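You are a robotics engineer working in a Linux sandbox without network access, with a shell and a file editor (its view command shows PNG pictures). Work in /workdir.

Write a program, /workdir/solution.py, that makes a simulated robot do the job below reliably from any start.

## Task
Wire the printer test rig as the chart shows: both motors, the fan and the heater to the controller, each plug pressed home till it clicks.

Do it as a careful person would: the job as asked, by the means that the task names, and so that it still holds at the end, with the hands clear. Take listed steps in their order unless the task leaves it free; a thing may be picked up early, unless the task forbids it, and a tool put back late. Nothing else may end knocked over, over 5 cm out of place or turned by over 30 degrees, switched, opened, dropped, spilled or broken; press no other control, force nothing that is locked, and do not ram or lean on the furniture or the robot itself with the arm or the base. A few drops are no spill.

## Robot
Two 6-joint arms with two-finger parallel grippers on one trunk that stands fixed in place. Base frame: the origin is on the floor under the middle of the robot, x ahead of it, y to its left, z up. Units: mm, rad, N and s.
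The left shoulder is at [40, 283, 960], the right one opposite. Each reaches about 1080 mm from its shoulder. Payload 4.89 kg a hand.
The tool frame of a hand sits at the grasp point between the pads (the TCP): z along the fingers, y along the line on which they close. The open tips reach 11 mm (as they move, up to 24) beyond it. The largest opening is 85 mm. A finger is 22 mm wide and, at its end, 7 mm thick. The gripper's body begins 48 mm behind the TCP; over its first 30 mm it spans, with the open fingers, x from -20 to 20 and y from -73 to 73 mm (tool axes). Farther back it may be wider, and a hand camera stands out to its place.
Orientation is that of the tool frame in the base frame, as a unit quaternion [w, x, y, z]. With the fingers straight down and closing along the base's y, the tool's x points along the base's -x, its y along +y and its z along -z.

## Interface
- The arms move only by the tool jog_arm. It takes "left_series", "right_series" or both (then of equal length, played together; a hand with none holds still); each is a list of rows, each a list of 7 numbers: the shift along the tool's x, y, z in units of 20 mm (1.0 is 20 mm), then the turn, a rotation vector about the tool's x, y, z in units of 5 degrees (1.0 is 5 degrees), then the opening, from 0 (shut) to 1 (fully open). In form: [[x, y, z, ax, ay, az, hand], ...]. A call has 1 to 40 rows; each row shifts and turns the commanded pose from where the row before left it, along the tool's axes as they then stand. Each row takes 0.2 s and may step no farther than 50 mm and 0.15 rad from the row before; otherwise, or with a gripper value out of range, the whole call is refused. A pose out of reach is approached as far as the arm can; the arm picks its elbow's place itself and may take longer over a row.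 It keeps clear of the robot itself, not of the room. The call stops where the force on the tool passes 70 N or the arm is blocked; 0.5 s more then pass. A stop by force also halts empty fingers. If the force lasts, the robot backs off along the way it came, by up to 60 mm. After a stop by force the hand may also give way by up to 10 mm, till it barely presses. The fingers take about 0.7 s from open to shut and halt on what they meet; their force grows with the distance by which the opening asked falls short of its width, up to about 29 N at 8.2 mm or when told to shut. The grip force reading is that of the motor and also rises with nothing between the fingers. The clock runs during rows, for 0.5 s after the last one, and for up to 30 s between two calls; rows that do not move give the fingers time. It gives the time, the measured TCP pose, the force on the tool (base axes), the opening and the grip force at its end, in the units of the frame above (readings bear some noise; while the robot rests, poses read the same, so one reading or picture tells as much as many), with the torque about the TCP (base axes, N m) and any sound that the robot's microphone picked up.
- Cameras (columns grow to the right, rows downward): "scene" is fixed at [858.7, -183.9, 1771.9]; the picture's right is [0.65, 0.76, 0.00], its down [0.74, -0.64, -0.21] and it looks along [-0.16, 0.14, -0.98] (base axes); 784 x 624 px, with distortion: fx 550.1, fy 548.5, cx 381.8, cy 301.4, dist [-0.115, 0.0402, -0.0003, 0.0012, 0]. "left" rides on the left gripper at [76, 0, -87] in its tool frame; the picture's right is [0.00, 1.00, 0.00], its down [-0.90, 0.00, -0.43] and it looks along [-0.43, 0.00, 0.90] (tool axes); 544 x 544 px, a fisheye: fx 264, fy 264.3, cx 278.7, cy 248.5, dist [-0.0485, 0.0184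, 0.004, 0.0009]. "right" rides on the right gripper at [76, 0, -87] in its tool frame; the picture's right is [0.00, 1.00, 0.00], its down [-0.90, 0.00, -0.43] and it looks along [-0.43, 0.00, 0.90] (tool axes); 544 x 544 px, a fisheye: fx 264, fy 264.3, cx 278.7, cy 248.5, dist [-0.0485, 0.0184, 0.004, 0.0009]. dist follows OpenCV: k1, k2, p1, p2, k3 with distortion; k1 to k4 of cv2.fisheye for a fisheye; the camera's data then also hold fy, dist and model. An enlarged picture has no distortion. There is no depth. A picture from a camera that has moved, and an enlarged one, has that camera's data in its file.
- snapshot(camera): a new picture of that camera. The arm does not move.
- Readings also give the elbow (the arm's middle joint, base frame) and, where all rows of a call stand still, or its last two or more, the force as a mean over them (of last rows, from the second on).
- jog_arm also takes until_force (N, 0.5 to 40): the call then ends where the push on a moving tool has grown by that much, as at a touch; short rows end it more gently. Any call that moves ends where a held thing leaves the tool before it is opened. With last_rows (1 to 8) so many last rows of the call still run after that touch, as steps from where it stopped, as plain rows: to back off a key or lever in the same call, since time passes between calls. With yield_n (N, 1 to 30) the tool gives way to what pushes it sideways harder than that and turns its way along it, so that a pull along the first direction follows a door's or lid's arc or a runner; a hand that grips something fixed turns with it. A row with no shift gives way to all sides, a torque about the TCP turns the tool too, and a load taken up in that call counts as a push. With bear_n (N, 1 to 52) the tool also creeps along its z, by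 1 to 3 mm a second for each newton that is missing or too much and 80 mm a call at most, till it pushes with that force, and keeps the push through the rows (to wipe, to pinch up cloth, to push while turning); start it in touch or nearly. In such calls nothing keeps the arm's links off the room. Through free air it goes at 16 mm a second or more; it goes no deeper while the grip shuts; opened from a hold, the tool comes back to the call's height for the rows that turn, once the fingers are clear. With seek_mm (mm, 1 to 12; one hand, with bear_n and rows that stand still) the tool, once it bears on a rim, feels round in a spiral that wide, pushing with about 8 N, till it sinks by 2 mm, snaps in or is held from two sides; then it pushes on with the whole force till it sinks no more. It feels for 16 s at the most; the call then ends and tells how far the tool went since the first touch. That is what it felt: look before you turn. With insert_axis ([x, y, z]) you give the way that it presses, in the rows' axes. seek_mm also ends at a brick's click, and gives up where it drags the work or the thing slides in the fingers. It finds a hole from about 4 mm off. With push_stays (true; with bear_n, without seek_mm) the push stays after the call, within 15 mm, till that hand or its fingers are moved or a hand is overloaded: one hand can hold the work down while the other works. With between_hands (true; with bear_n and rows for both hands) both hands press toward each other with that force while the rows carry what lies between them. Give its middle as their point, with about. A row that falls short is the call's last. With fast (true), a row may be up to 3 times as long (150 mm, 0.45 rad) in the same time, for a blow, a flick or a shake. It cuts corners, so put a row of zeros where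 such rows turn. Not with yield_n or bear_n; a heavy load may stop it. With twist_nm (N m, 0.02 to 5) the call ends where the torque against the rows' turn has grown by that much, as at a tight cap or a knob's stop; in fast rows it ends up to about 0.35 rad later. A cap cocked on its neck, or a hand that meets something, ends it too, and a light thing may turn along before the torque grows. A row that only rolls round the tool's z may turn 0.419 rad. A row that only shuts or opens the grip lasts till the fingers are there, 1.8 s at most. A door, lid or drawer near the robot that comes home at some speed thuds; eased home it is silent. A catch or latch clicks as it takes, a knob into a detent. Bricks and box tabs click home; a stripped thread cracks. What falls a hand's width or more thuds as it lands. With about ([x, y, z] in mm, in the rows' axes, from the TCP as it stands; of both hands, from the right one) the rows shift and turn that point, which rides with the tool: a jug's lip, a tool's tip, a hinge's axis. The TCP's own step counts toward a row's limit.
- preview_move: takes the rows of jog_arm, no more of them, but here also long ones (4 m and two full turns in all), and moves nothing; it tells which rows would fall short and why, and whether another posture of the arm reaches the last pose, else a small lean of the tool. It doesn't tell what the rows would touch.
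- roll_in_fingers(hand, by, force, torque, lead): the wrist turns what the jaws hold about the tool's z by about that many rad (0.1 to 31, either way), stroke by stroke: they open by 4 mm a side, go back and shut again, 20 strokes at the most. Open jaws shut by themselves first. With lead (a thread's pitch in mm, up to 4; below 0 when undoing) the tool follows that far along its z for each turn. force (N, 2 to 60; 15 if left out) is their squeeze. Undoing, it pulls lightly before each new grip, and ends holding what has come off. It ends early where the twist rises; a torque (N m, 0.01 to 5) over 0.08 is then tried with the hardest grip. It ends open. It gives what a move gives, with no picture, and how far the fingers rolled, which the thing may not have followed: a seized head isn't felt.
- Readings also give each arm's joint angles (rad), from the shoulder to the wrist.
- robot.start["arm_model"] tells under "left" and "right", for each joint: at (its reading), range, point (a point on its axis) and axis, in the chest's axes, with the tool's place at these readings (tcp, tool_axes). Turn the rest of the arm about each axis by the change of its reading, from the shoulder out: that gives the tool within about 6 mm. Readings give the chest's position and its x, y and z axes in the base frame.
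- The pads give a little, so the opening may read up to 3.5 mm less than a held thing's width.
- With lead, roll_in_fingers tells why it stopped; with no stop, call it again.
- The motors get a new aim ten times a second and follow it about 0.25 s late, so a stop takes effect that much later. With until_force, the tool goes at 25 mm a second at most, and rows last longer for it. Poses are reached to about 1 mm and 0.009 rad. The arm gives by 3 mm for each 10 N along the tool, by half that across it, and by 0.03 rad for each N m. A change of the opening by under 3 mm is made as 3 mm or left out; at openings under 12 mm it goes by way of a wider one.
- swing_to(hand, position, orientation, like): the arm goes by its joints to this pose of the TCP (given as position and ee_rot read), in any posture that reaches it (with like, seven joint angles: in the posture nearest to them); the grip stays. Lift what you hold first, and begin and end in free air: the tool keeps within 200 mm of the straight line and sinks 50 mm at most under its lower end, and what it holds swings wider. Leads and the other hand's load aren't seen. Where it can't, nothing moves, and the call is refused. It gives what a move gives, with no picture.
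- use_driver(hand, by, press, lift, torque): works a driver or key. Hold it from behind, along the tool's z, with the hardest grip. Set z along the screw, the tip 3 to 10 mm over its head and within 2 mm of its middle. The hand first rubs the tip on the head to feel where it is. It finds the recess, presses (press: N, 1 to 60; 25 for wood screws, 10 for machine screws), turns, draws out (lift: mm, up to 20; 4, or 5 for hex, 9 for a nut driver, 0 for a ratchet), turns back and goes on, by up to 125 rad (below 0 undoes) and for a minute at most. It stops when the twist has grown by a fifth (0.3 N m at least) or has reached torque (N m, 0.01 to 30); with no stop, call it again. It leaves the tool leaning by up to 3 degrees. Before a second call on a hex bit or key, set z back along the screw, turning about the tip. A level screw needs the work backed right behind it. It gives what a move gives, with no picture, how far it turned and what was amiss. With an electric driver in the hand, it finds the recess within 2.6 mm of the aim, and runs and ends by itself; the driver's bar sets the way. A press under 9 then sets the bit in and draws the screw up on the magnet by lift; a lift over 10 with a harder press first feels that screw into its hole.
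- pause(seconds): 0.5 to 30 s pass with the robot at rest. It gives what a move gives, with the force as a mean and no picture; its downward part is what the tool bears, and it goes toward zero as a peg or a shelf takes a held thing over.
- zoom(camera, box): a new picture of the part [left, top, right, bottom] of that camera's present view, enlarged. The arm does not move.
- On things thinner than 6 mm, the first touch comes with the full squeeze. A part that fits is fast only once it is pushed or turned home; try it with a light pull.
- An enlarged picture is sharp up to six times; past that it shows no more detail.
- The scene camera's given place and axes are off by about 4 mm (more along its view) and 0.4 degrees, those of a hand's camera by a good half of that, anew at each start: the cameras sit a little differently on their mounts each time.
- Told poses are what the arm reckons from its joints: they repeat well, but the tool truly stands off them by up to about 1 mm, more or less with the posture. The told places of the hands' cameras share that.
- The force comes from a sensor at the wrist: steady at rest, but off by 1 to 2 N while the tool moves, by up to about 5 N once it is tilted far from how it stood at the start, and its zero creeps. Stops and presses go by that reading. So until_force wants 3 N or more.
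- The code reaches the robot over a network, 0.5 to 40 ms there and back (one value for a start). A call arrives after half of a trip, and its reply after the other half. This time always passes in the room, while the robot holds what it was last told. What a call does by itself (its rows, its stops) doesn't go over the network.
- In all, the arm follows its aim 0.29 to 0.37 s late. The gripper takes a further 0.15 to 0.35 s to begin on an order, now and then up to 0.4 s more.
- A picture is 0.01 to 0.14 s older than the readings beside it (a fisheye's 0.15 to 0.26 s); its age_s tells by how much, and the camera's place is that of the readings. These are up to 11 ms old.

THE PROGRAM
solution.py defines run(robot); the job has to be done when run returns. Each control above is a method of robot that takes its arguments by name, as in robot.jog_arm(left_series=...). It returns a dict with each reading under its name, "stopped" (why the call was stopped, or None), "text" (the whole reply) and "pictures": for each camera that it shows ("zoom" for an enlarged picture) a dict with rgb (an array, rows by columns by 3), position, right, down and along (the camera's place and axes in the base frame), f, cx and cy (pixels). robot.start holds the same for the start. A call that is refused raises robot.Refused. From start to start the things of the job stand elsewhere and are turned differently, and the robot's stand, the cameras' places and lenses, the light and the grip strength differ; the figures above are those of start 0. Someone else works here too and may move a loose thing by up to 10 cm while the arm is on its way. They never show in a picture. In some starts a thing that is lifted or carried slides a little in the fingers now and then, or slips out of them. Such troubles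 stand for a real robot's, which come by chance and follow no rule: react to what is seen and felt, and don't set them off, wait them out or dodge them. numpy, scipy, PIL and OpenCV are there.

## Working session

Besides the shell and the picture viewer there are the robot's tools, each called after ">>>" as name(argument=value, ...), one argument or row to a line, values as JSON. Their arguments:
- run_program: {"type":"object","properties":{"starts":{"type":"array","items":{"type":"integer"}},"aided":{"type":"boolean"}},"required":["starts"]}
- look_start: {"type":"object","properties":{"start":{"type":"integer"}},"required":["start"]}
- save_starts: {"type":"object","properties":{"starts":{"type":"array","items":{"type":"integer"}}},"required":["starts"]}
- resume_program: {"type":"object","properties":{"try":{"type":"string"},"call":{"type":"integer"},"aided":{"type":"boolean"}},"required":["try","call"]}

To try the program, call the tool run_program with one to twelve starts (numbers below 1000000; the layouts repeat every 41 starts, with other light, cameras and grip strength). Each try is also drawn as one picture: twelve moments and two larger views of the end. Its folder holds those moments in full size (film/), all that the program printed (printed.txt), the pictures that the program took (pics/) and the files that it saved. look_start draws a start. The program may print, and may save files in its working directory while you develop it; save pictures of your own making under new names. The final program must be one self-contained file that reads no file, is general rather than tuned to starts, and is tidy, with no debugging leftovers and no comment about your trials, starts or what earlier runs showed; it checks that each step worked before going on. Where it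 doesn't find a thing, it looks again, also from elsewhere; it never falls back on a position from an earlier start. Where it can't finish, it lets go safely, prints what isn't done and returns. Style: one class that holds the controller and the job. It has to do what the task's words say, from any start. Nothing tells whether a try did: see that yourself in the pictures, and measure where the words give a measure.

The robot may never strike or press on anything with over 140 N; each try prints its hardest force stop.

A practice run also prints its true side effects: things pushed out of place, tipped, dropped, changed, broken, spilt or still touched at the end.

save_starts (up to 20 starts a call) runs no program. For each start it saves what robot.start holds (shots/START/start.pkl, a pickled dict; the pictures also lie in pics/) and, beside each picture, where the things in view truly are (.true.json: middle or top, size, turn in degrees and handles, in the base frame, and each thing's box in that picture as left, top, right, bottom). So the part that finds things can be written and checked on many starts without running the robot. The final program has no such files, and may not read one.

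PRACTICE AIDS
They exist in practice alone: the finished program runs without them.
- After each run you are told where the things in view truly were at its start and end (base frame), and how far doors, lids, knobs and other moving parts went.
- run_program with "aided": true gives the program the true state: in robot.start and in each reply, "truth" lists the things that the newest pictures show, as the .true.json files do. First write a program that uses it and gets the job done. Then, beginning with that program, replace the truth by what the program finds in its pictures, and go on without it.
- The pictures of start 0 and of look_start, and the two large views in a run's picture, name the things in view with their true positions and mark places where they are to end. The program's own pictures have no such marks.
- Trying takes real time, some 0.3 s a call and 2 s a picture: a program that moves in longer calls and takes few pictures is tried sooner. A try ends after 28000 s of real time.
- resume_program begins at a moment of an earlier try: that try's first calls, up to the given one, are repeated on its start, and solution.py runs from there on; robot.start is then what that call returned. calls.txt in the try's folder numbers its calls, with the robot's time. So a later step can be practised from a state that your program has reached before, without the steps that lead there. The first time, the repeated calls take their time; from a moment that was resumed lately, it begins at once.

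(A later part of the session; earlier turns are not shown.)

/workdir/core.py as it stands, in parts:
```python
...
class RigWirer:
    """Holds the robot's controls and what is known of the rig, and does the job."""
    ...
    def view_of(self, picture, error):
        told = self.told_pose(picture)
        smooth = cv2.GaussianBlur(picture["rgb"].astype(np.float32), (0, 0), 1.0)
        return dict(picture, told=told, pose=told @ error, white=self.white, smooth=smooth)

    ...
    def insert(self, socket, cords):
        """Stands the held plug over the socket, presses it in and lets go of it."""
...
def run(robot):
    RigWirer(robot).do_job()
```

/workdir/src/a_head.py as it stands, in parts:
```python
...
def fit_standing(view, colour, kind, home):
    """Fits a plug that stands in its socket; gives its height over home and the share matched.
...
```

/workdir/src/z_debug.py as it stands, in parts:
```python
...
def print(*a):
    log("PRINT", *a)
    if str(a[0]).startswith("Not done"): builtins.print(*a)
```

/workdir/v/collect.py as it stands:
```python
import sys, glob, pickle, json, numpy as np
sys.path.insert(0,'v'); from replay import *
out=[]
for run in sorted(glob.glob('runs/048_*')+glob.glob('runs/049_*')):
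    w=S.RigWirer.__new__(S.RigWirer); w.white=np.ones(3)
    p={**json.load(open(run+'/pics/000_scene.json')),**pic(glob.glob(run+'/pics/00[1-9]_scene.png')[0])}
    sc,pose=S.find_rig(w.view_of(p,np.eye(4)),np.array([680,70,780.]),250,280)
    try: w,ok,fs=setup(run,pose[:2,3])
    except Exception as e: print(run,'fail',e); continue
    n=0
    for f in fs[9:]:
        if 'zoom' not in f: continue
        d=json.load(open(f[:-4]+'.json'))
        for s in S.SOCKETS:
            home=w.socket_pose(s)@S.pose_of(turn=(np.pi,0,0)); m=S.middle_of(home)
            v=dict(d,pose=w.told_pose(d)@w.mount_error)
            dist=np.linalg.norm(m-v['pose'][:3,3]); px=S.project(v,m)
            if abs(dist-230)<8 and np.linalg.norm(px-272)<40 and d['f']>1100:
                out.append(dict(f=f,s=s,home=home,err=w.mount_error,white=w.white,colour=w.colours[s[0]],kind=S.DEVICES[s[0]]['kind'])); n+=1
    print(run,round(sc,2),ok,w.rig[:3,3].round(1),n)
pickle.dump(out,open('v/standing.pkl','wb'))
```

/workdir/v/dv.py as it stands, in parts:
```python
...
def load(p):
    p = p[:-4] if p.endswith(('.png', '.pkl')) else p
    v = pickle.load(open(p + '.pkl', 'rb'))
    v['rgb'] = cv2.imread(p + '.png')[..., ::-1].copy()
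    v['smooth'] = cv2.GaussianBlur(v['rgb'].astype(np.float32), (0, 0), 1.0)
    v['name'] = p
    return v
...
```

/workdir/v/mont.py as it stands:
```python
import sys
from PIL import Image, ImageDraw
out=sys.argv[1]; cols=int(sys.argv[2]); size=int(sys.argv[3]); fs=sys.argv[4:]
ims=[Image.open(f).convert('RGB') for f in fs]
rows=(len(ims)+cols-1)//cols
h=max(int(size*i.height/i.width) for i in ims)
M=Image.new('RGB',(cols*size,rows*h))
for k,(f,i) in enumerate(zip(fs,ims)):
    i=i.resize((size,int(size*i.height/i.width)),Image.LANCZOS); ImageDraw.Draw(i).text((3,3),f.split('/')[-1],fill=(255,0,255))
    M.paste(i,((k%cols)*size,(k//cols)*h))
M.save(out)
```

View /workdir/v/s294b.png

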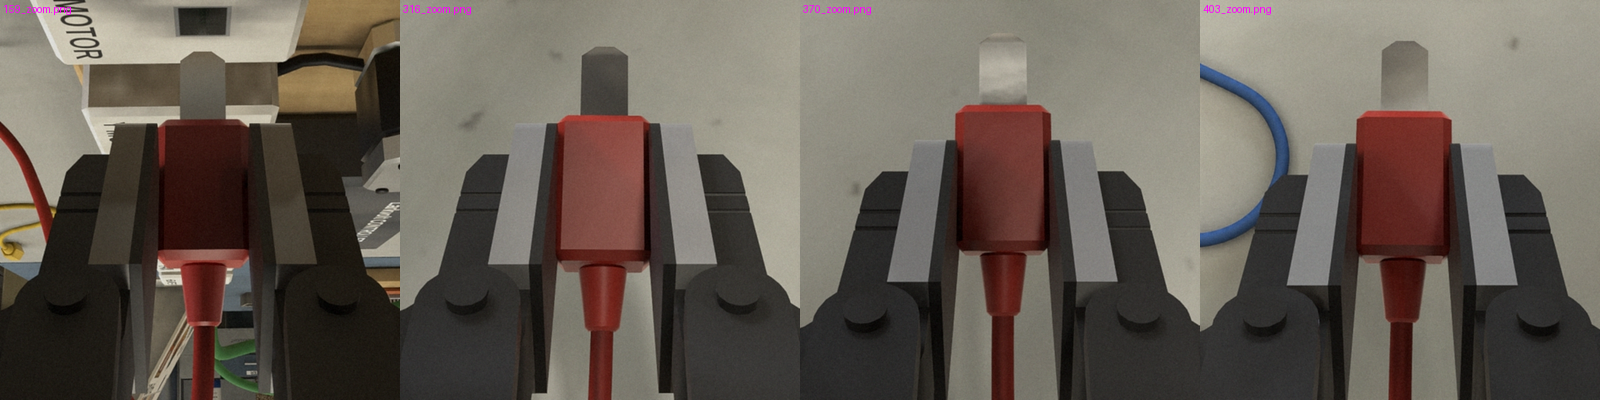

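>>> run_program(
  starts=[299,300,301,302,303,304,305,306,307,323,335,338],
  aided=false,
)

```text
start 299: the program ran to its end; ended at 596 s after 373 calls; force stops 0; side effects: none; picture: runs/051_start299/film.png
truly, at the start (base frame, mm): red lead middle [474.0, -120.0, 743.0]; red plug middle [376.0, -177.0, 747.0], turned 18.0 degrees; red plug middle [362.0, -135.0, 747.0], turned 27.0 degrees; green lead middle [530.0, -17.0, 743.0]; green plug middle [422.0, -50.0, 747.0], turned -1.0 degrees; green plug middle [418.0, -7.0, 747.0], turned 17.0 degrees; blue lead middle [758.0, -181.0, 742.0]; blue plug middle [869.0, -190.0, 746.0], turned 145.0 degrees; blue plug middle [864.0, -146.0, 746.0], turned -168.0 degrees; yellow lead middle [749.0, 4.0, 742.0]; yellow plug middle [841.0, -50.0, 746.0], turned 153.0 degrees; yellow plug middle [862.0, -11.0, 746.0], turned 156.0 degrees; wiring chart middle [713.0, 328.0, 873.0], turned 0.0 degrees
truly, at the end (base frame, mm): red lead middle [496.0, 130.0, 855.0]; red plug middle [570.0, 82.0, 790.0], turned 0.0 degrees; red plug middle [395.0, 82.0, 790.0], turned 0.0 degrees; green lead middle [550.0, 140.0, 816.0]; green plug middle [610.0, 82.0, 790.0], turned 180.0 degrees; green plug middle [480.0, 82.0, 791.0], turned 0.0 degrees; blue lead middle [710.0, 144.0, 833.0]; blue plug middle [650.0, 81.0, 792.0], turned -150.0 degrees; blue plug middle [780.0, 82.0, 792.0], turned -86.0 degrees; yellow lead middle [770.0, 109.0, 819.0]; yellow plug middle [690.0, 81.0, 792.0], turned -153.0 degrees; yellow plug middle [865.0, 81.0, 793.0], turned -89.0 degrees

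start 300: the program ran to its end; ended at 668 s after 419 calls; force stops 0; side effects: none; picture: runs/051_start300/film.png
truly, at the start (base frame, mm): red lead middle [535.0, -92.0, 744.0]; red plug middle [441.0, -151.0, 747.0], turned 85.0 degrees; red plug middle [424.0, -118.0, 748.0], turned 28.0 degrees; green lead middle [513.0, -57.0, 743.0]; green plug middle [401.0, -64.0, 747.0], turned 113.0 degrees; green plug middle [407.0, -20.0, 747.0], turned 103.0 degrees; blue lead middle [742.0, -150.0, 742.0]; blue plug middle [853.0, -163.0, 746.0], turned 143.0 degrees; blue plug middle [849.0, -119.0, 746.0], turned -170.0 degrees; yellow lead middle [792.0, -15.0, 742.0]; yellow plug middle [896.0, -55.0, 746.0], turned -173.0 degrees; yellow plug middle [903.0, -11.0, 746.0], turned 165.0 degrees; wiring chart middle [657.0, 322.0, 873.0], turned -1.0 degrees
truly, at the end (base frame, mm): red lead middle [504.0, 110.0, 822.0]; red plug middle [570.0, 82.0, 791.0], turned 0.0 degrees; red plug middle [395.0, 82.0, 790.0], turned 0.0 degrees; green lead middle [564.0, 135.0, 853.0]; green plug middle [610.0, 82.0, 790.0], turned 1.0 degrees; green plug middle [480.0, 82.0, 791.0], turned 1.0 degrees; blue lead middle [709.0, 141.0, 822.0]; blue plug middle [650.0, 82.0, 792.0], turned -151.0 degrees; blue plug middle [780.0, 82.0, 792.0], turned -87.0 degrees; yellow lead middle [760.0, 85.0, 806.0]; yellow plug middle [690.0, 81.0, 792.0], turned -150.0 degrees; yellow plug middle [865.0, 82.0, 792.0], turned -85.0 degrees
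Y motor device: the plug sits badly in the fingers
heater device: the plug slipped out

start 301: the program ran to its end; ended at 604 s after 374 calls; force stops 0; side effects: none; picture: runs/051_start301/film.png
truly, at the start (base frame, mm): red lead middle [518.0, -187.0, 743.0]; red plug middle [405.0, -180.0, 747.0], turned -15.0 degrees; red plug middle [416.0, -138.0, 747.0], turned -6.0 degrees; green lead middle [511.0, -36.0, 743.0]; green plug middle [401.0, -65.0, 747.0], turned -4.0 degrees; green plug middle [399.0, -21.0, 747.0], turned 14.0 degrees; blue lead middle [950.0, -90.0, 742.0]; blue plug middle [1062.0, -83.0, 746.0], turned 152.0 degrees; blue plug middle [1051.0, -41.0, 746.0], turned -161.0 degrees; yellow lead middle [764.0, -21.0, 742.0]; yellow plug middle [868.0, -60.0, 746.0], turned -173.0 degrees; yellow plug middle [875.0, -16.0, 746.0], turned 165.0 degrees; wiring chart middle [636.0, 351.0, 873.0], turned 2.0 degrees
truly, at the end (base frame, mm): red lead middle [554.0, 110.0, 830.0]; red plug middle [620.0, 82.0, 791.0], turned 1.0 degrees; red plug middle [445.0, 82.0, 791.0], turned 0.0 degrees; green lead middle [617.0, 137.0, 848.0]; green plug middle [660.0, 82.0, 790.0], turned 1.0 degrees; green plug middle [530.0, 82.0, 790.0], turned 0.0 degrees; blue lead middle [758.0, 139.0, 818.0]; blue plug middle [700.0, 82.0, 792.0], turned -150.0 degrees; blue plug middle [830.0, 82.0, 792.0], turned -85.0 degrees; yellow lead middle [827.0, 139.0, 852.0]; yellow plug middle [740.0, 82.0, 792.0], turned -150.0 degrees; yellow plug middle [915.0, 82.0, 792.0], turned -100.0 degrees

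start 302: the program ran to its end; ended at 682 s after 412 calls; force stops 0; side effects: none; picture: runs/051_start302/film.png
truly, at the start (base frame, mm): red lead middle [359.0, -1.0, 743.0]; red plug middle [249.0, -27.0, 747.0], turned 5.0 degrees; red plug middle [248.0, 17.0, 747.0], turned 9.0 degrees; green lead middle [343.0, 32.0, 746.0]; green plug middle [272.0, 62.0, 747.0], turned 128.0 degrees; green plug middle [264.0, 105.0, 747.0], turned 101.0 degrees; blue lead middle [787.0, -201.0, 742.0]; blue plug middle [896.0, -179.0, 746.0], turned -86.0 degrees; blue plug middle [879.0, -138.0, 746.0], turned -99.0 degrees; yellow lead middle [846.0, -58.0, 742.0]; yellow plug middle [956.0, -72.0, 746.0], turned -160.0 degrees; yellow plug middle [953.0, -28.0, 746.0], turned 179.0 degrees; wiring chart middle [678.0, 341.0, 873.0], turned -3.0 degrees
truly, at the end (base frame, mm): red lead middle [500.0, 83.0, 807.0]; red plug middle [570.0, 82.0, 790.0], turned 180.0 degrees; red plug middle [395.0, 82.0, 791.0], turned 0.0 degrees; green lead middle [563.0, 124.0, 815.0]; green plug middle [610.0, 81.0, 791.0], turned 180.0 degrees; green plug middle [480.0, 82.0, 791.0], turned 0.0 degrees; blue lead middle [740.0, 65.0, 807.0]; blue plug middle [650.0, 82.0, 792.0], turned -150.0 degrees; blue plug middle [780.0, 82.0, 792.0], turned -92.0 degrees; yellow lead middle [775.0, 140.0, 836.0]; yellow plug middle [690.0, 82.0, 792.0], turned -149.0 degrees; yellow plug middle [865.0, 81.0, 792.0], turned -89.0 degrees
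Y motor controller: the plug lay awkwardly and was moved

start 303: the program ran to its end; ended at 602 s after 376 calls; force stops 0; side effects: none; picture: runs/051_start303/film.png
truly, at the start (base frame, mm): red lead middle [454.0, -241.0, 743.0]; red plug middle [341.0, -249.0, 747.0], turned -7.0 degrees; red plug middle [346.0, -206.0, 747.0], turned 1.0 degrees; green lead middle [331.0, -7.0, 743.0]; green plug middle [260.0, 32.0, 747.0], turned -27.0 degrees; green plug middle [259.0, 76.0, 747.0], turned 53.0 degrees; blue lead middle [722.0, -187.0, 742.0]; blue plug middle [825.0, -230.0, 746.0], turned 127.0 degrees; blue plug middle [833.0, -187.0, 746.0], turned 174.0 degrees; yellow lead middle [743.0, -98.0, 742.0]; yellow plug middle [854.0, -100.0, 746.0], turned -154.0 degrees; yellow plug middle [847.0, -57.0, 746.0], turned -176.0 degrees; wiring chart middle [610.0, 287.0, 873.0], turned -4.0 degrees
truly, at the end (base frame, mm): red lead middle [507.0, 55.0, 813.0]; red plug middle [570.0, 32.0, 790.0], turned 0.0 degrees; red plug middle [395.0, 32.0, 790.0], turned 0.0 degrees; green lead middle [555.0, 76.0, 817.0]; green plug middle [610.0, 32.0, 791.0], turned 180.0 degrees; green plug middle [480.0, 32.0, 791.0], turned 2.0 degrees; blue lead middle [709.0, 91.0, 819.0]; blue plug middle [650.0, 32.0, 792.0], turned -151.0 degrees; blue plug middle [780.0, 32.0, 792.0], turned -90.0 degrees; yellow lead middle [777.0, 83.0, 861.0]; yellow plug middle [690.0, 32.0, 792.0], turned -150.0 degrees; yellow plug middle [865.0, 31.0, 793.0], turned -88.0 degrees

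start 304: the program ran to its end; ended at 595 s after 374 calls; force stops 0; side effects: none; picture: runs/051_start304/film.png
truly, at the start (base frame, mm): red lead middle [425.0, -105.0, 743.0]; red plug middle [316.0, -128.0, 747.0], turned 2.0 degrees; red plug middle [313.0, -84.0, 747.0], turned 20.0 degrees; green lead middle [543.0, -68.0, 743.0]; green plug middle [430.0, -70.0, 747.0], turned -18.0 degrees; green plug middle [438.0, -27.0, 747.0], turned 0.0 degrees; blue lead middle [877.0, -133.0, 742.0]; blue plug middle [989.0, -125.0, 746.0], turned 153.0 degrees; blue plug middle [977.0, -83.0, 746.0], turned -160.0 degrees; yellow lead middle [846.0, 18.0, 742.0]; yellow plug middle [934.0, -22.0, 746.0], turned 74.0 degrees; yellow plug middle [960.0, 13.0, 746.0], turned -156.0 degrees; wiring chart middle [568.0, 345.0, 873.0], turned 5.0 degrees
truly, at the end (base frame, mm): red lead middle [506.0, 109.0, 840.0]; red plug middle [570.0, 82.0, 791.0], turned 1.0 degrees; red plug middle [395.0, 82.0, 791.0], turned 0.0 degrees; green lead middle [559.0, 126.0, 872.0]; green plug middle [610.0, 82.0, 790.0], turned 0.0 degrees; green plug middle [480.0, 82.0, 790.0], turned 1.0 degrees; blue lead middle [739.0, 59.0, 800.0]; blue plug middle [650.0, 82.0, 792.0], turned -146.0 degrees; blue plug middle [780.0, 82.0, 792.0], turned -94.0 degrees; yellow lead middle [765.0, 136.0, 834.0]; yellow plug middle [690.0, 82.0, 792.0], turned -150.0 degrees; yellow plug middle [865.0, 81.0, 792.0], turned -86.0 degrees

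start 305: the program ran to its end; ended at 778 s after 486 calls; force stops 0; side effects: none; picture: runs/051_start305/film.png
truly, at the start (base frame, mm): red lead middle [452.0, -158.0, 743.0]; red plug middle [340.0, -142.0, 747.0], turned -20.0 degrees; red plug middle [355.0, -100.0, 747.0], turned -11.0 degrees; green lead middle [444.0, 6.0, 743.0]; green plug middle [341.0, -37.0, 747.0], turned 12.0 degrees; green plug middle [330.0, 6.0, 747.0], turned 32.0 degrees; blue lead middle [849.0, -140.0, 743.0]; blue plug middle [960.0, -145.0, 746.0], turned -100.0 degrees; blue plug middle [953.0, -102.0, 746.0], turned 127.0 degrees; yellow lead middle [751.0, -126.0, 742.0]; yellow plug middle [862.0, -120.0, 746.0], turned -155.0 degrees; yellow plug middle [851.0, -77.0, 746.0], turned -171.0 degrees; wiring chart middle [529.0, 332.0, 873.0], turned -3.0 degrees
truly, at the end (base frame, mm): red lead middle [504.0, 110.0, 829.0]; red plug middle [570.0, 82.0, 791.0], turned 0.0 degrees; red plug middle [395.0, 82.0, 790.0], turned 0.0 degrees; green lead middle [569.0, 137.0, 841.0]; green plug middle [610.0, 82.0, 790.0], turned 0.0 degrees; green plug middle [480.0, 82.0, 791.0], turned 1.0 degrees; blue lead middle [703.0, 139.0, 823.0]; blue plug middle [650.0, 82.0, 792.0], turned -150.0 degrees; blue plug middle [780.0, 82.0, 792.0], turned -86.0 degrees; yellow lead middle [761.0, 86.0, 798.0]; yellow plug middle [690.0, 82.0, 792.0], turned -150.0 degrees; yellow plug middle [865.0, 82.0, 792.0], turned -87.0 degrees
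fan controller: the plug lay awkwardly and was moved

start 306: the program ran to its end; ended at 606 s after 377 calls; force stops 0; side effects: none; picture: runs/051_start306/film.png
truly, at the start (base frame, mm): red lead middle [554.0, -114.0, 743.0]; red plug middle [443.0, -138.0, 747.0], turned 1.0 degrees; red plug middle [443.0, -94.0, 747.0], turned 10.0 degrees; green lead middle [391.0, 22.0, 743.0]; green plug middle [296.0, -4.0, 747.0], turned 12.0 degrees; green plug middle [276.0, 35.0, 747.0], turned 101.0 degrees; blue lead middle [781.0, -176.0, 742.0]; blue plug middle [889.0, -147.0, 746.0], turned 164.0 degrees; blue plug middle [869.0, -108.0, 746.0], turned -149.0 degrees; yellow lead middle [854.0, 12.0, 742.0]; yellow plug middle [962.0, -11.0, 746.0], turned 163.0 degrees; yellow plug middle [963.0, 33.0, 746.0], turned -145.0 degrees; wiring chart middle [664.0, 337.0, 873.0], turned 2.0 degrees
truly, at the end (base frame, mm): red lead middle [524.0, 80.0, 812.0]; red plug middle [570.0, 82.0, 790.0], turned 0.0 degrees; red plug middle [395.0, 82.0, 791.0], turned 0.0 degrees; green lead middle [584.0, 72.0, 816.0]; green plug middle [610.0, 82.0, 791.0], turned 0.0 degrees; green plug middle [481.0, 82.0, 791.0], turned 0.0 degrees; blue lead middle [735.0, 57.0, 801.0]; blue plug middle [650.0, 82.0, 792.0], turned -150.0 degrees; blue plug middle [780.0, 82.0, 792.0], turned -91.0 degrees; yellow lead middle [768.0, 66.0, 810.0]; yellow plug middle [690.0, 82.0, 792.0], turned -149.0 degrees; yellow plug middle [865.0, 82.0, 792.0], turned -90.0 degrees

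start 307: the program ran to its end; ended at 1011 s after 584 calls; force stops 0; side effects: none; picture: runs/051_start307/film.png
truly, at the start (base frame, mm): red lead middle [448.0, -163.0, 743.0]; red plug middle [352.0, -222.0, 747.0], turned 20.0 degrees; red plug middle [336.0, -181.0, 747.0], turned 29.0 degrees; green lead middle [607.0, -55.0, 743.0]; green plug middle [504.0, -102.0, 747.0], turned 6.0 degrees; green plug middle [494.0, -59.0, 747.0], turned 24.0 degrees; blue lead middle [792.0, -204.0, 742.0]; blue plug middle [904.0, -199.0, 746.0], turned 152.0 degrees; blue plug middle [893.0, -156.0, 746.0], turned -161.0 degrees; yellow lead middle [964.0, -30.0, 742.0]; yellow plug middle [1029.0, 17.0, 746.0], turned 107.0 degrees; yellow plug middle [1025.0, 61.0, 746.0], turned -96.0 degrees; wiring chart middle [727.0, 304.0, 873.0], turned 1.0 degrees
truly, at the end (base frame, mm): red lead middle [542.0, 53.0, 881.0]; red plug middle [620.0, 32.0, 791.0], turned 1.0 degrees; red plug middle [445.0, 32.0, 791.0], turned 0.0 degrees; green lead middle [600.0, 92.0, 823.0]; green plug middle [660.0, 32.0, 790.0], turned 179.0 degrees; green plug middle [530.0, 32.0, 790.0], turned 0.0 degrees; blue lead middle [789.0, 4.0, 802.0]; blue plug middle [700.0, 32.0, 792.0], turned -150.0 degrees; blue plug middle [830.0, 32.0, 792.0], turned -116.0 degrees; yellow lead middle [804.0, -18.0, 833.0]; yellow plug middle [740.0, 32.0, 792.0], turned -82.0 degrees; yellow plug middle [915.0, 32.0, 792.0], turned -61.0 degrees
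heater device: the plug slipped out
heater device: the plug lay awkwardly and was moved
heater device: the plug sits badly in the fingers
heater device: the fingers missed the lead
heater device: the plug lay awkwardly and was moved
heater device: the plug lay awkwardly and was moved

start 323: the program ran to its end; ended at 990 s after 590 calls; force stops 0; side effects: none; picture: runs/051_start323/film.png
truly, at the start (base frame, mm): red lead middle [577.0, 16.0, 743.0]; red plug middle [472.0, -25.0, 747.0], turned 10.0 degrees; red plug middle [464.0, 18.0, 747.0], turned 19.0 degrees; green lead middle [487.0, 65.0, 743.0]; green plug middle [372.0, 59.0, 747.0], turned -31.0 degrees; green plug middle [384.0, 102.0, 747.0], turned -8.0 degrees; blue lead middle [797.0, -60.0, 742.0]; blue plug middle [907.0, -40.0, 746.0], turned 160.0 degrees; blue plug middle [890.0, 1.0, 746.0], turned -153.0 degrees; yellow lead middle [937.0, 109.0, 743.0]; yellow plug middle [1015.0, 141.0, 746.0], turned -2.0 degrees; yellow plug middle [1015.0, 185.0, 746.0], turned -98.0 degrees; wiring chart middle [733.0, 449.0, 873.0], turned -1.0 degrees
truly, at the end (base frame, mm): red lead middle [546.0, 232.0, 852.0]; red plug middle [620.0, 182.0, 790.0], turned 0.0 degrees; red plug middle [445.0, 182.0, 791.0], turned 0.0 degrees; green lead middle [598.0, 237.0, 812.0]; green plug middle [660.0, 182.0, 790.0], turned -180.0 degrees; green plug middle [530.0, 182.0, 791.0], turned 0.0 degrees; blue lead middle [773.0, 149.0, 795.0]; blue plug middle [701.0, 182.0, 793.0], turned -111.0 degrees; blue plug middle [830.0, 181.0, 793.0], turned -95.0 degrees; yellow lead middle [802.0, 185.0, 815.0]; yellow plug middle [740.0, 181.0, 793.0], turned 175.0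 degrees; yellow plug middle [915.0, 182.0, 792.0], turned -125.0 degrees
fan controller: the plug lay awkwardly and was moved
heater device: the plug lay awkwardly and was moved
heater controller: the plug lay awkwardly and was moved
heater controller: the arm was stopped: stopped in row 6 (right hand): the held thing left the tool; the commanded pose is now the measured one
heater controller: the arm was stopped: stopped in row 17 (right hand): the force on the tool changed by as much as was asked; the commanded pose now lies on the row's line, as far along as the tool got

start 335: the program ran to its end; ended at 768 s after 469 calls; force stops 0; side effects: none; picture: runs/051_start335/film.png
truly, at the start (base frame, mm): red lead middle [518.0, -13.0, 744.0]; red plug middle [405.0, -25.0, 747.0], turned 25.0 degrees; red plug middle [409.0, 19.0, 748.0], turned -5.0 degrees; green lead middle [430.0, 51.0, 743.0]; green plug middle [318.0, 65.0, 747.0], turned -44.0 degrees; green plug middle [331.0, 107.0, 747.0], turned -7.0 degrees; blue lead middle [758.0, 23.0, 742.0]; blue plug middle [860.0, -22.0, 746.0], turned 126.0 degrees; blue plug middle [870.0, 21.0, 746.0], turned -118.0 degrees; yellow lead middle [892.0, 35.0, 742.0]; yellow plug middle [993.0, -20.0, 746.0], turned 129.0 degrees; yellow plug middle [990.0, 24.0, 746.0], turned -128.0 degrees; wiring chart middle [568.0, 457.0, 873.0], turned -1.0 degrees
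truly, at the end (base frame, mm): red lead middle [556.0, 208.0, 822.0]; red plug middle [620.0, 182.0, 790.0], turned 0.0 degrees; red plug middle [445.0, 182.0, 790.0], turned 0.0 degrees; green lead middle [623.0, 234.0, 824.0]; green plug middle [660.0, 182.0, 790.0], turned 0.0 degrees; green plug middle [530.0, 182.0, 790.0], turned 0.0 degrees; blue lead middle [761.0, 235.0, 814.0]; blue plug middle [830.0, 182.0, 792.0], turned -90.0 degrees; blue plug middle [700.0, 182.0, 792.0], turned -87.0 degrees; yellow lead middle [815.0, 189.0, 832.0]; yellow plug middle [740.0, 182.0, 792.0], turned -150.0 degrees; yellow plug middle [915.0, 182.0, 792.0], turned -130.0 degrees
fan controller: the fingers missed the lead
fan controller: the plug lay awkwardly and was moved
heater controller: the plug lay awkwardly and was moved

start 338: the program ran to its end; ended at 759 s after 463 calls; force stops 0; side effects: none; picture: runs/051_start338/film.png
truly, at the start (base frame, mm): red lead middle [478.0, -34.0, 743.0]; red plug middle [369.0, -63.0, 747.0], turned 3.0 degrees; red plug middle [366.0, -19.0, 747.0], turned 12.0 degrees; green lead middle [591.0, 97.0, 743.0]; green plug middle [503.0, 33.0, 747.0], turned 28.0 degrees; green plug middle [479.0, 70.0, 747.0], turned 68.0 degrees; blue lead middle [843.0, 2.0, 742.0]; blue plug middle [943.0, -47.0, 746.0], turned 124.0 degrees; blue plug middle [954.0, -4.0, 746.0], turned 171.0 degrees; yellow lead middle [923.0, 110.0, 743.0]; yellow plug middle [1007.0, 126.0, 746.0], turned -13.0 degrees; yellow plug middle [1014.0, 169.0, 746.0], turned -102.0 degrees; wiring chart middle [773.0, 440.0, 873.0], turned -6.0 degrees
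truly, at the end (base frame, mm): red lead middle [540.0, 184.0, 886.0]; red plug middle [620.0, 182.0, 790.0], turned 1.0 degrees; red plug middle [445.0, 182.0, 790.0], turned 0.0 degrees; green lead middle [605.0, 237.0, 815.0]; green plug middle [660.0, 182.0, 790.0], turned -180.0 degrees; green plug middle [530.0, 182.0, 790.0], turned 1.0 degrees; blue lead middle [759.0, 239.0, 819.0]; blue plug middle [700.0, 182.0, 792.0], turned -150.0 degrees; blue plug middle [830.0, 181.0, 792.0], turned -89.0 degrees; yellow lead middle [834.0, 158.0, 818.0]; yellow plug middle [915.0, 182.0, 792.0], turned -130.0 degrees; yellow plug middle [740.0, 182.0, 792.0], turned -88.0 degrees
heater device: the fingers missed the lead
heater device: the plug lay awkwardly and was moved
heater controller: the plug lay awkwardly and was moved
```

```bash
cd /workdir && sed -e "s#glob.glob('runs/048_\*')+glob.glob('runs/049_\*')#glob.glob('runs/050_*')+glob.glob('runs/051_*')#" -e "s#v/standing.pkl#v/standing2.pkl#" v/collect.py > v/collect2.py && python3 v/collect2.py | awk '{printf "%s:%s ", $1, $NF}' | sed 's#runs/##g'; echo; python3 - <<'EOF'
import sys,pickle,subprocess; sys.path.insert(0,'/workdir/v'); from replay import *
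C=pickle.load(open('v/standing2.pkl','rb')); last={}
for c in C:
    w=S.RigWirer.__new__(S.RigWirer); w.white=c['white']; v=w.view_of(pic(c['f']),c['err'])
    h,m=S.fit_standing(v,c['colour'],c['kind'],c['home'])
    if m>0.5: last[c['f'].split('/')[1],c['s']]=(h,m,c['f'])
    if (h>1.4 and m>0.5) or h==0: print(c['f'],c['s'],round(h,2),round(m,2))
H=np.array([v[0] for v in last.values()]); print(len(H),'last heights',H.min().round(2),H.max().round(2))
subprocess.run(['python3','v/mont.py','v/s323.png','4','280',*[v[2] for k,v in last.items() if k[0]=='051_start323']])
EOF
```

```text
050_start287:17 050_start288:16 050_start289:16 050_start290:16 050_start291:16 050_start292:16 050_start293:18 050_start294:20 050_start295:16 050_start296:16 050_start297:16 050_start298:17 051_start299:17 051_start300:16 051_start301:16 051_start302:16 051_start303:16 051_start304:16 051_start305:28 051_start306:20 051_start307:24 051_start323:32 051_start335:19 051_start338:16 
runs/050_start294/pics/159_zoom.png ('Y motor', 'device') 0.0 0.0
runs/050_start294/pics/381_zoom.png ('X motor', 'controller') 0.0 0.0
runs/050_start294/pics/384_zoom.png ('X motor', 'controller') 0.0 0.0
runs/051_start299/pics/202_zoom.png ('fan', 'controller') 0.0 0.0
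runs/051_start305/pics/264_zoom.png ('fan', 'device') 1.46 1.0
runs/051_start305/pics/391_zoom.png ('heater', 'device') 1.41 0.92
runs/051_start305/pics/432_zoom.png ('heater', 'controller') 1.81 1.0
runs/051_start305/pics/454_zoom.png ('heater', 'controller') 1.73 1.0
runs/051_start305/pics/457_zoom.png ('heater', 'device') 1.53 0.91
runs/051_start305/pics/490_zoom.png ('heater', 'controller') 1.72 1.0
runs/051_start305/pics/510_zoom.png ('heater', 'controller') 1.4 1.0
runs/051_start305/pics/525_zoom.png ('fan', 'controller') 1.42 1.0
runs/051_start305/pics/531_zoom.png ('heater', 'controller') 1.81 1.0
runs/051_start306/pics/063_zoom.png ('X motor', 'controller') 0.0 0.0
runs/051_start306/pics/112_zoom.png ('heater', 'controller') 0.0 0.0
runs/051_start323/pics/479_zoom.png ('heater', 'controller') 0.0 0.0
runs/051_start323/pics/485_zoom.png ('heater', 'controller') 0.0 0.0
runs/051_start323/pics/582_zoom.png ('heater', 'device') 2.21 0.91
runs/051_start323/pics/588_zoom.png ('heater', 'device') 2.29 0.88
runs/051_start335/pics/331_zoom.png ('fan', 'controller') 0.0 0.0
runs/051_start335/pics/335_zoom.png ('fan', 'controller') 0.0 0.0
runs/051_start335/pics/338_zoom.png ('fan', 'controller') 0.0 0.0
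192 last heights -0.9 1.81
```

View /workdir/v/s323.png

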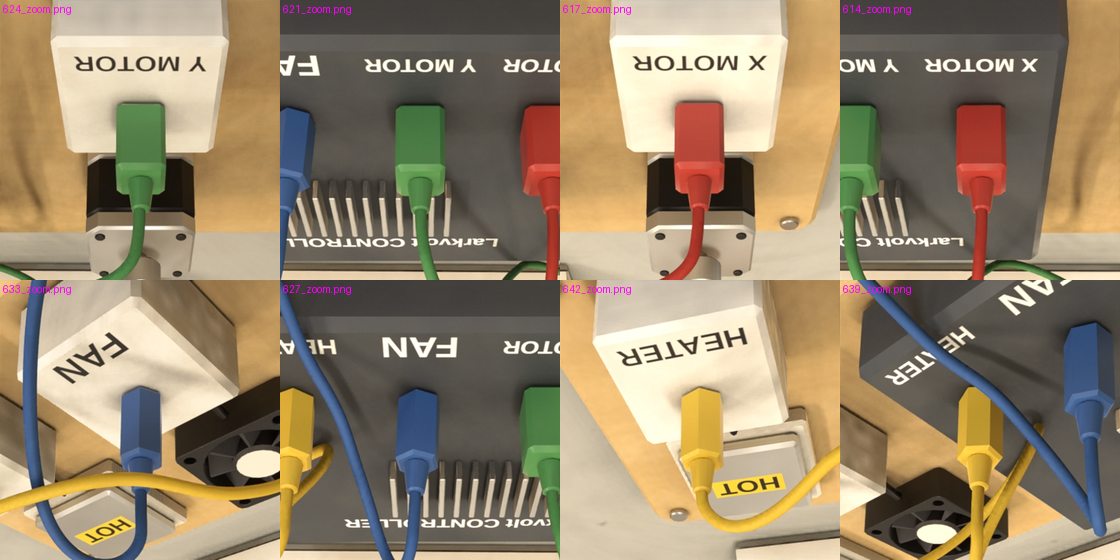

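```bash
cd /workdir && for d in runs/050_* runs/051_*; do cmp -s $d/solution.py solution.py || echo DIFF $d; done; cp solution.py backup/solution_051.py; grep -c "" solution.py; grep -n "open(\|pickle\|truth\|imwrite\|\.save(" solution.py; for k in "slipped out\|left the tool" "sits badly" "missed the lead\|closed to" "awkwardly" "Not done" "force on the tool"; do echo "$k: $(grep -l "$k" runs/05[01]_*/printed.txt | wc -l)"; done
```

```text
1536
slipped out\|left the tool: 4
sits badly: 3
missed the lead\|closed to: 4
awkwardly: 13
Not done: 0
force on the tool: 1
```

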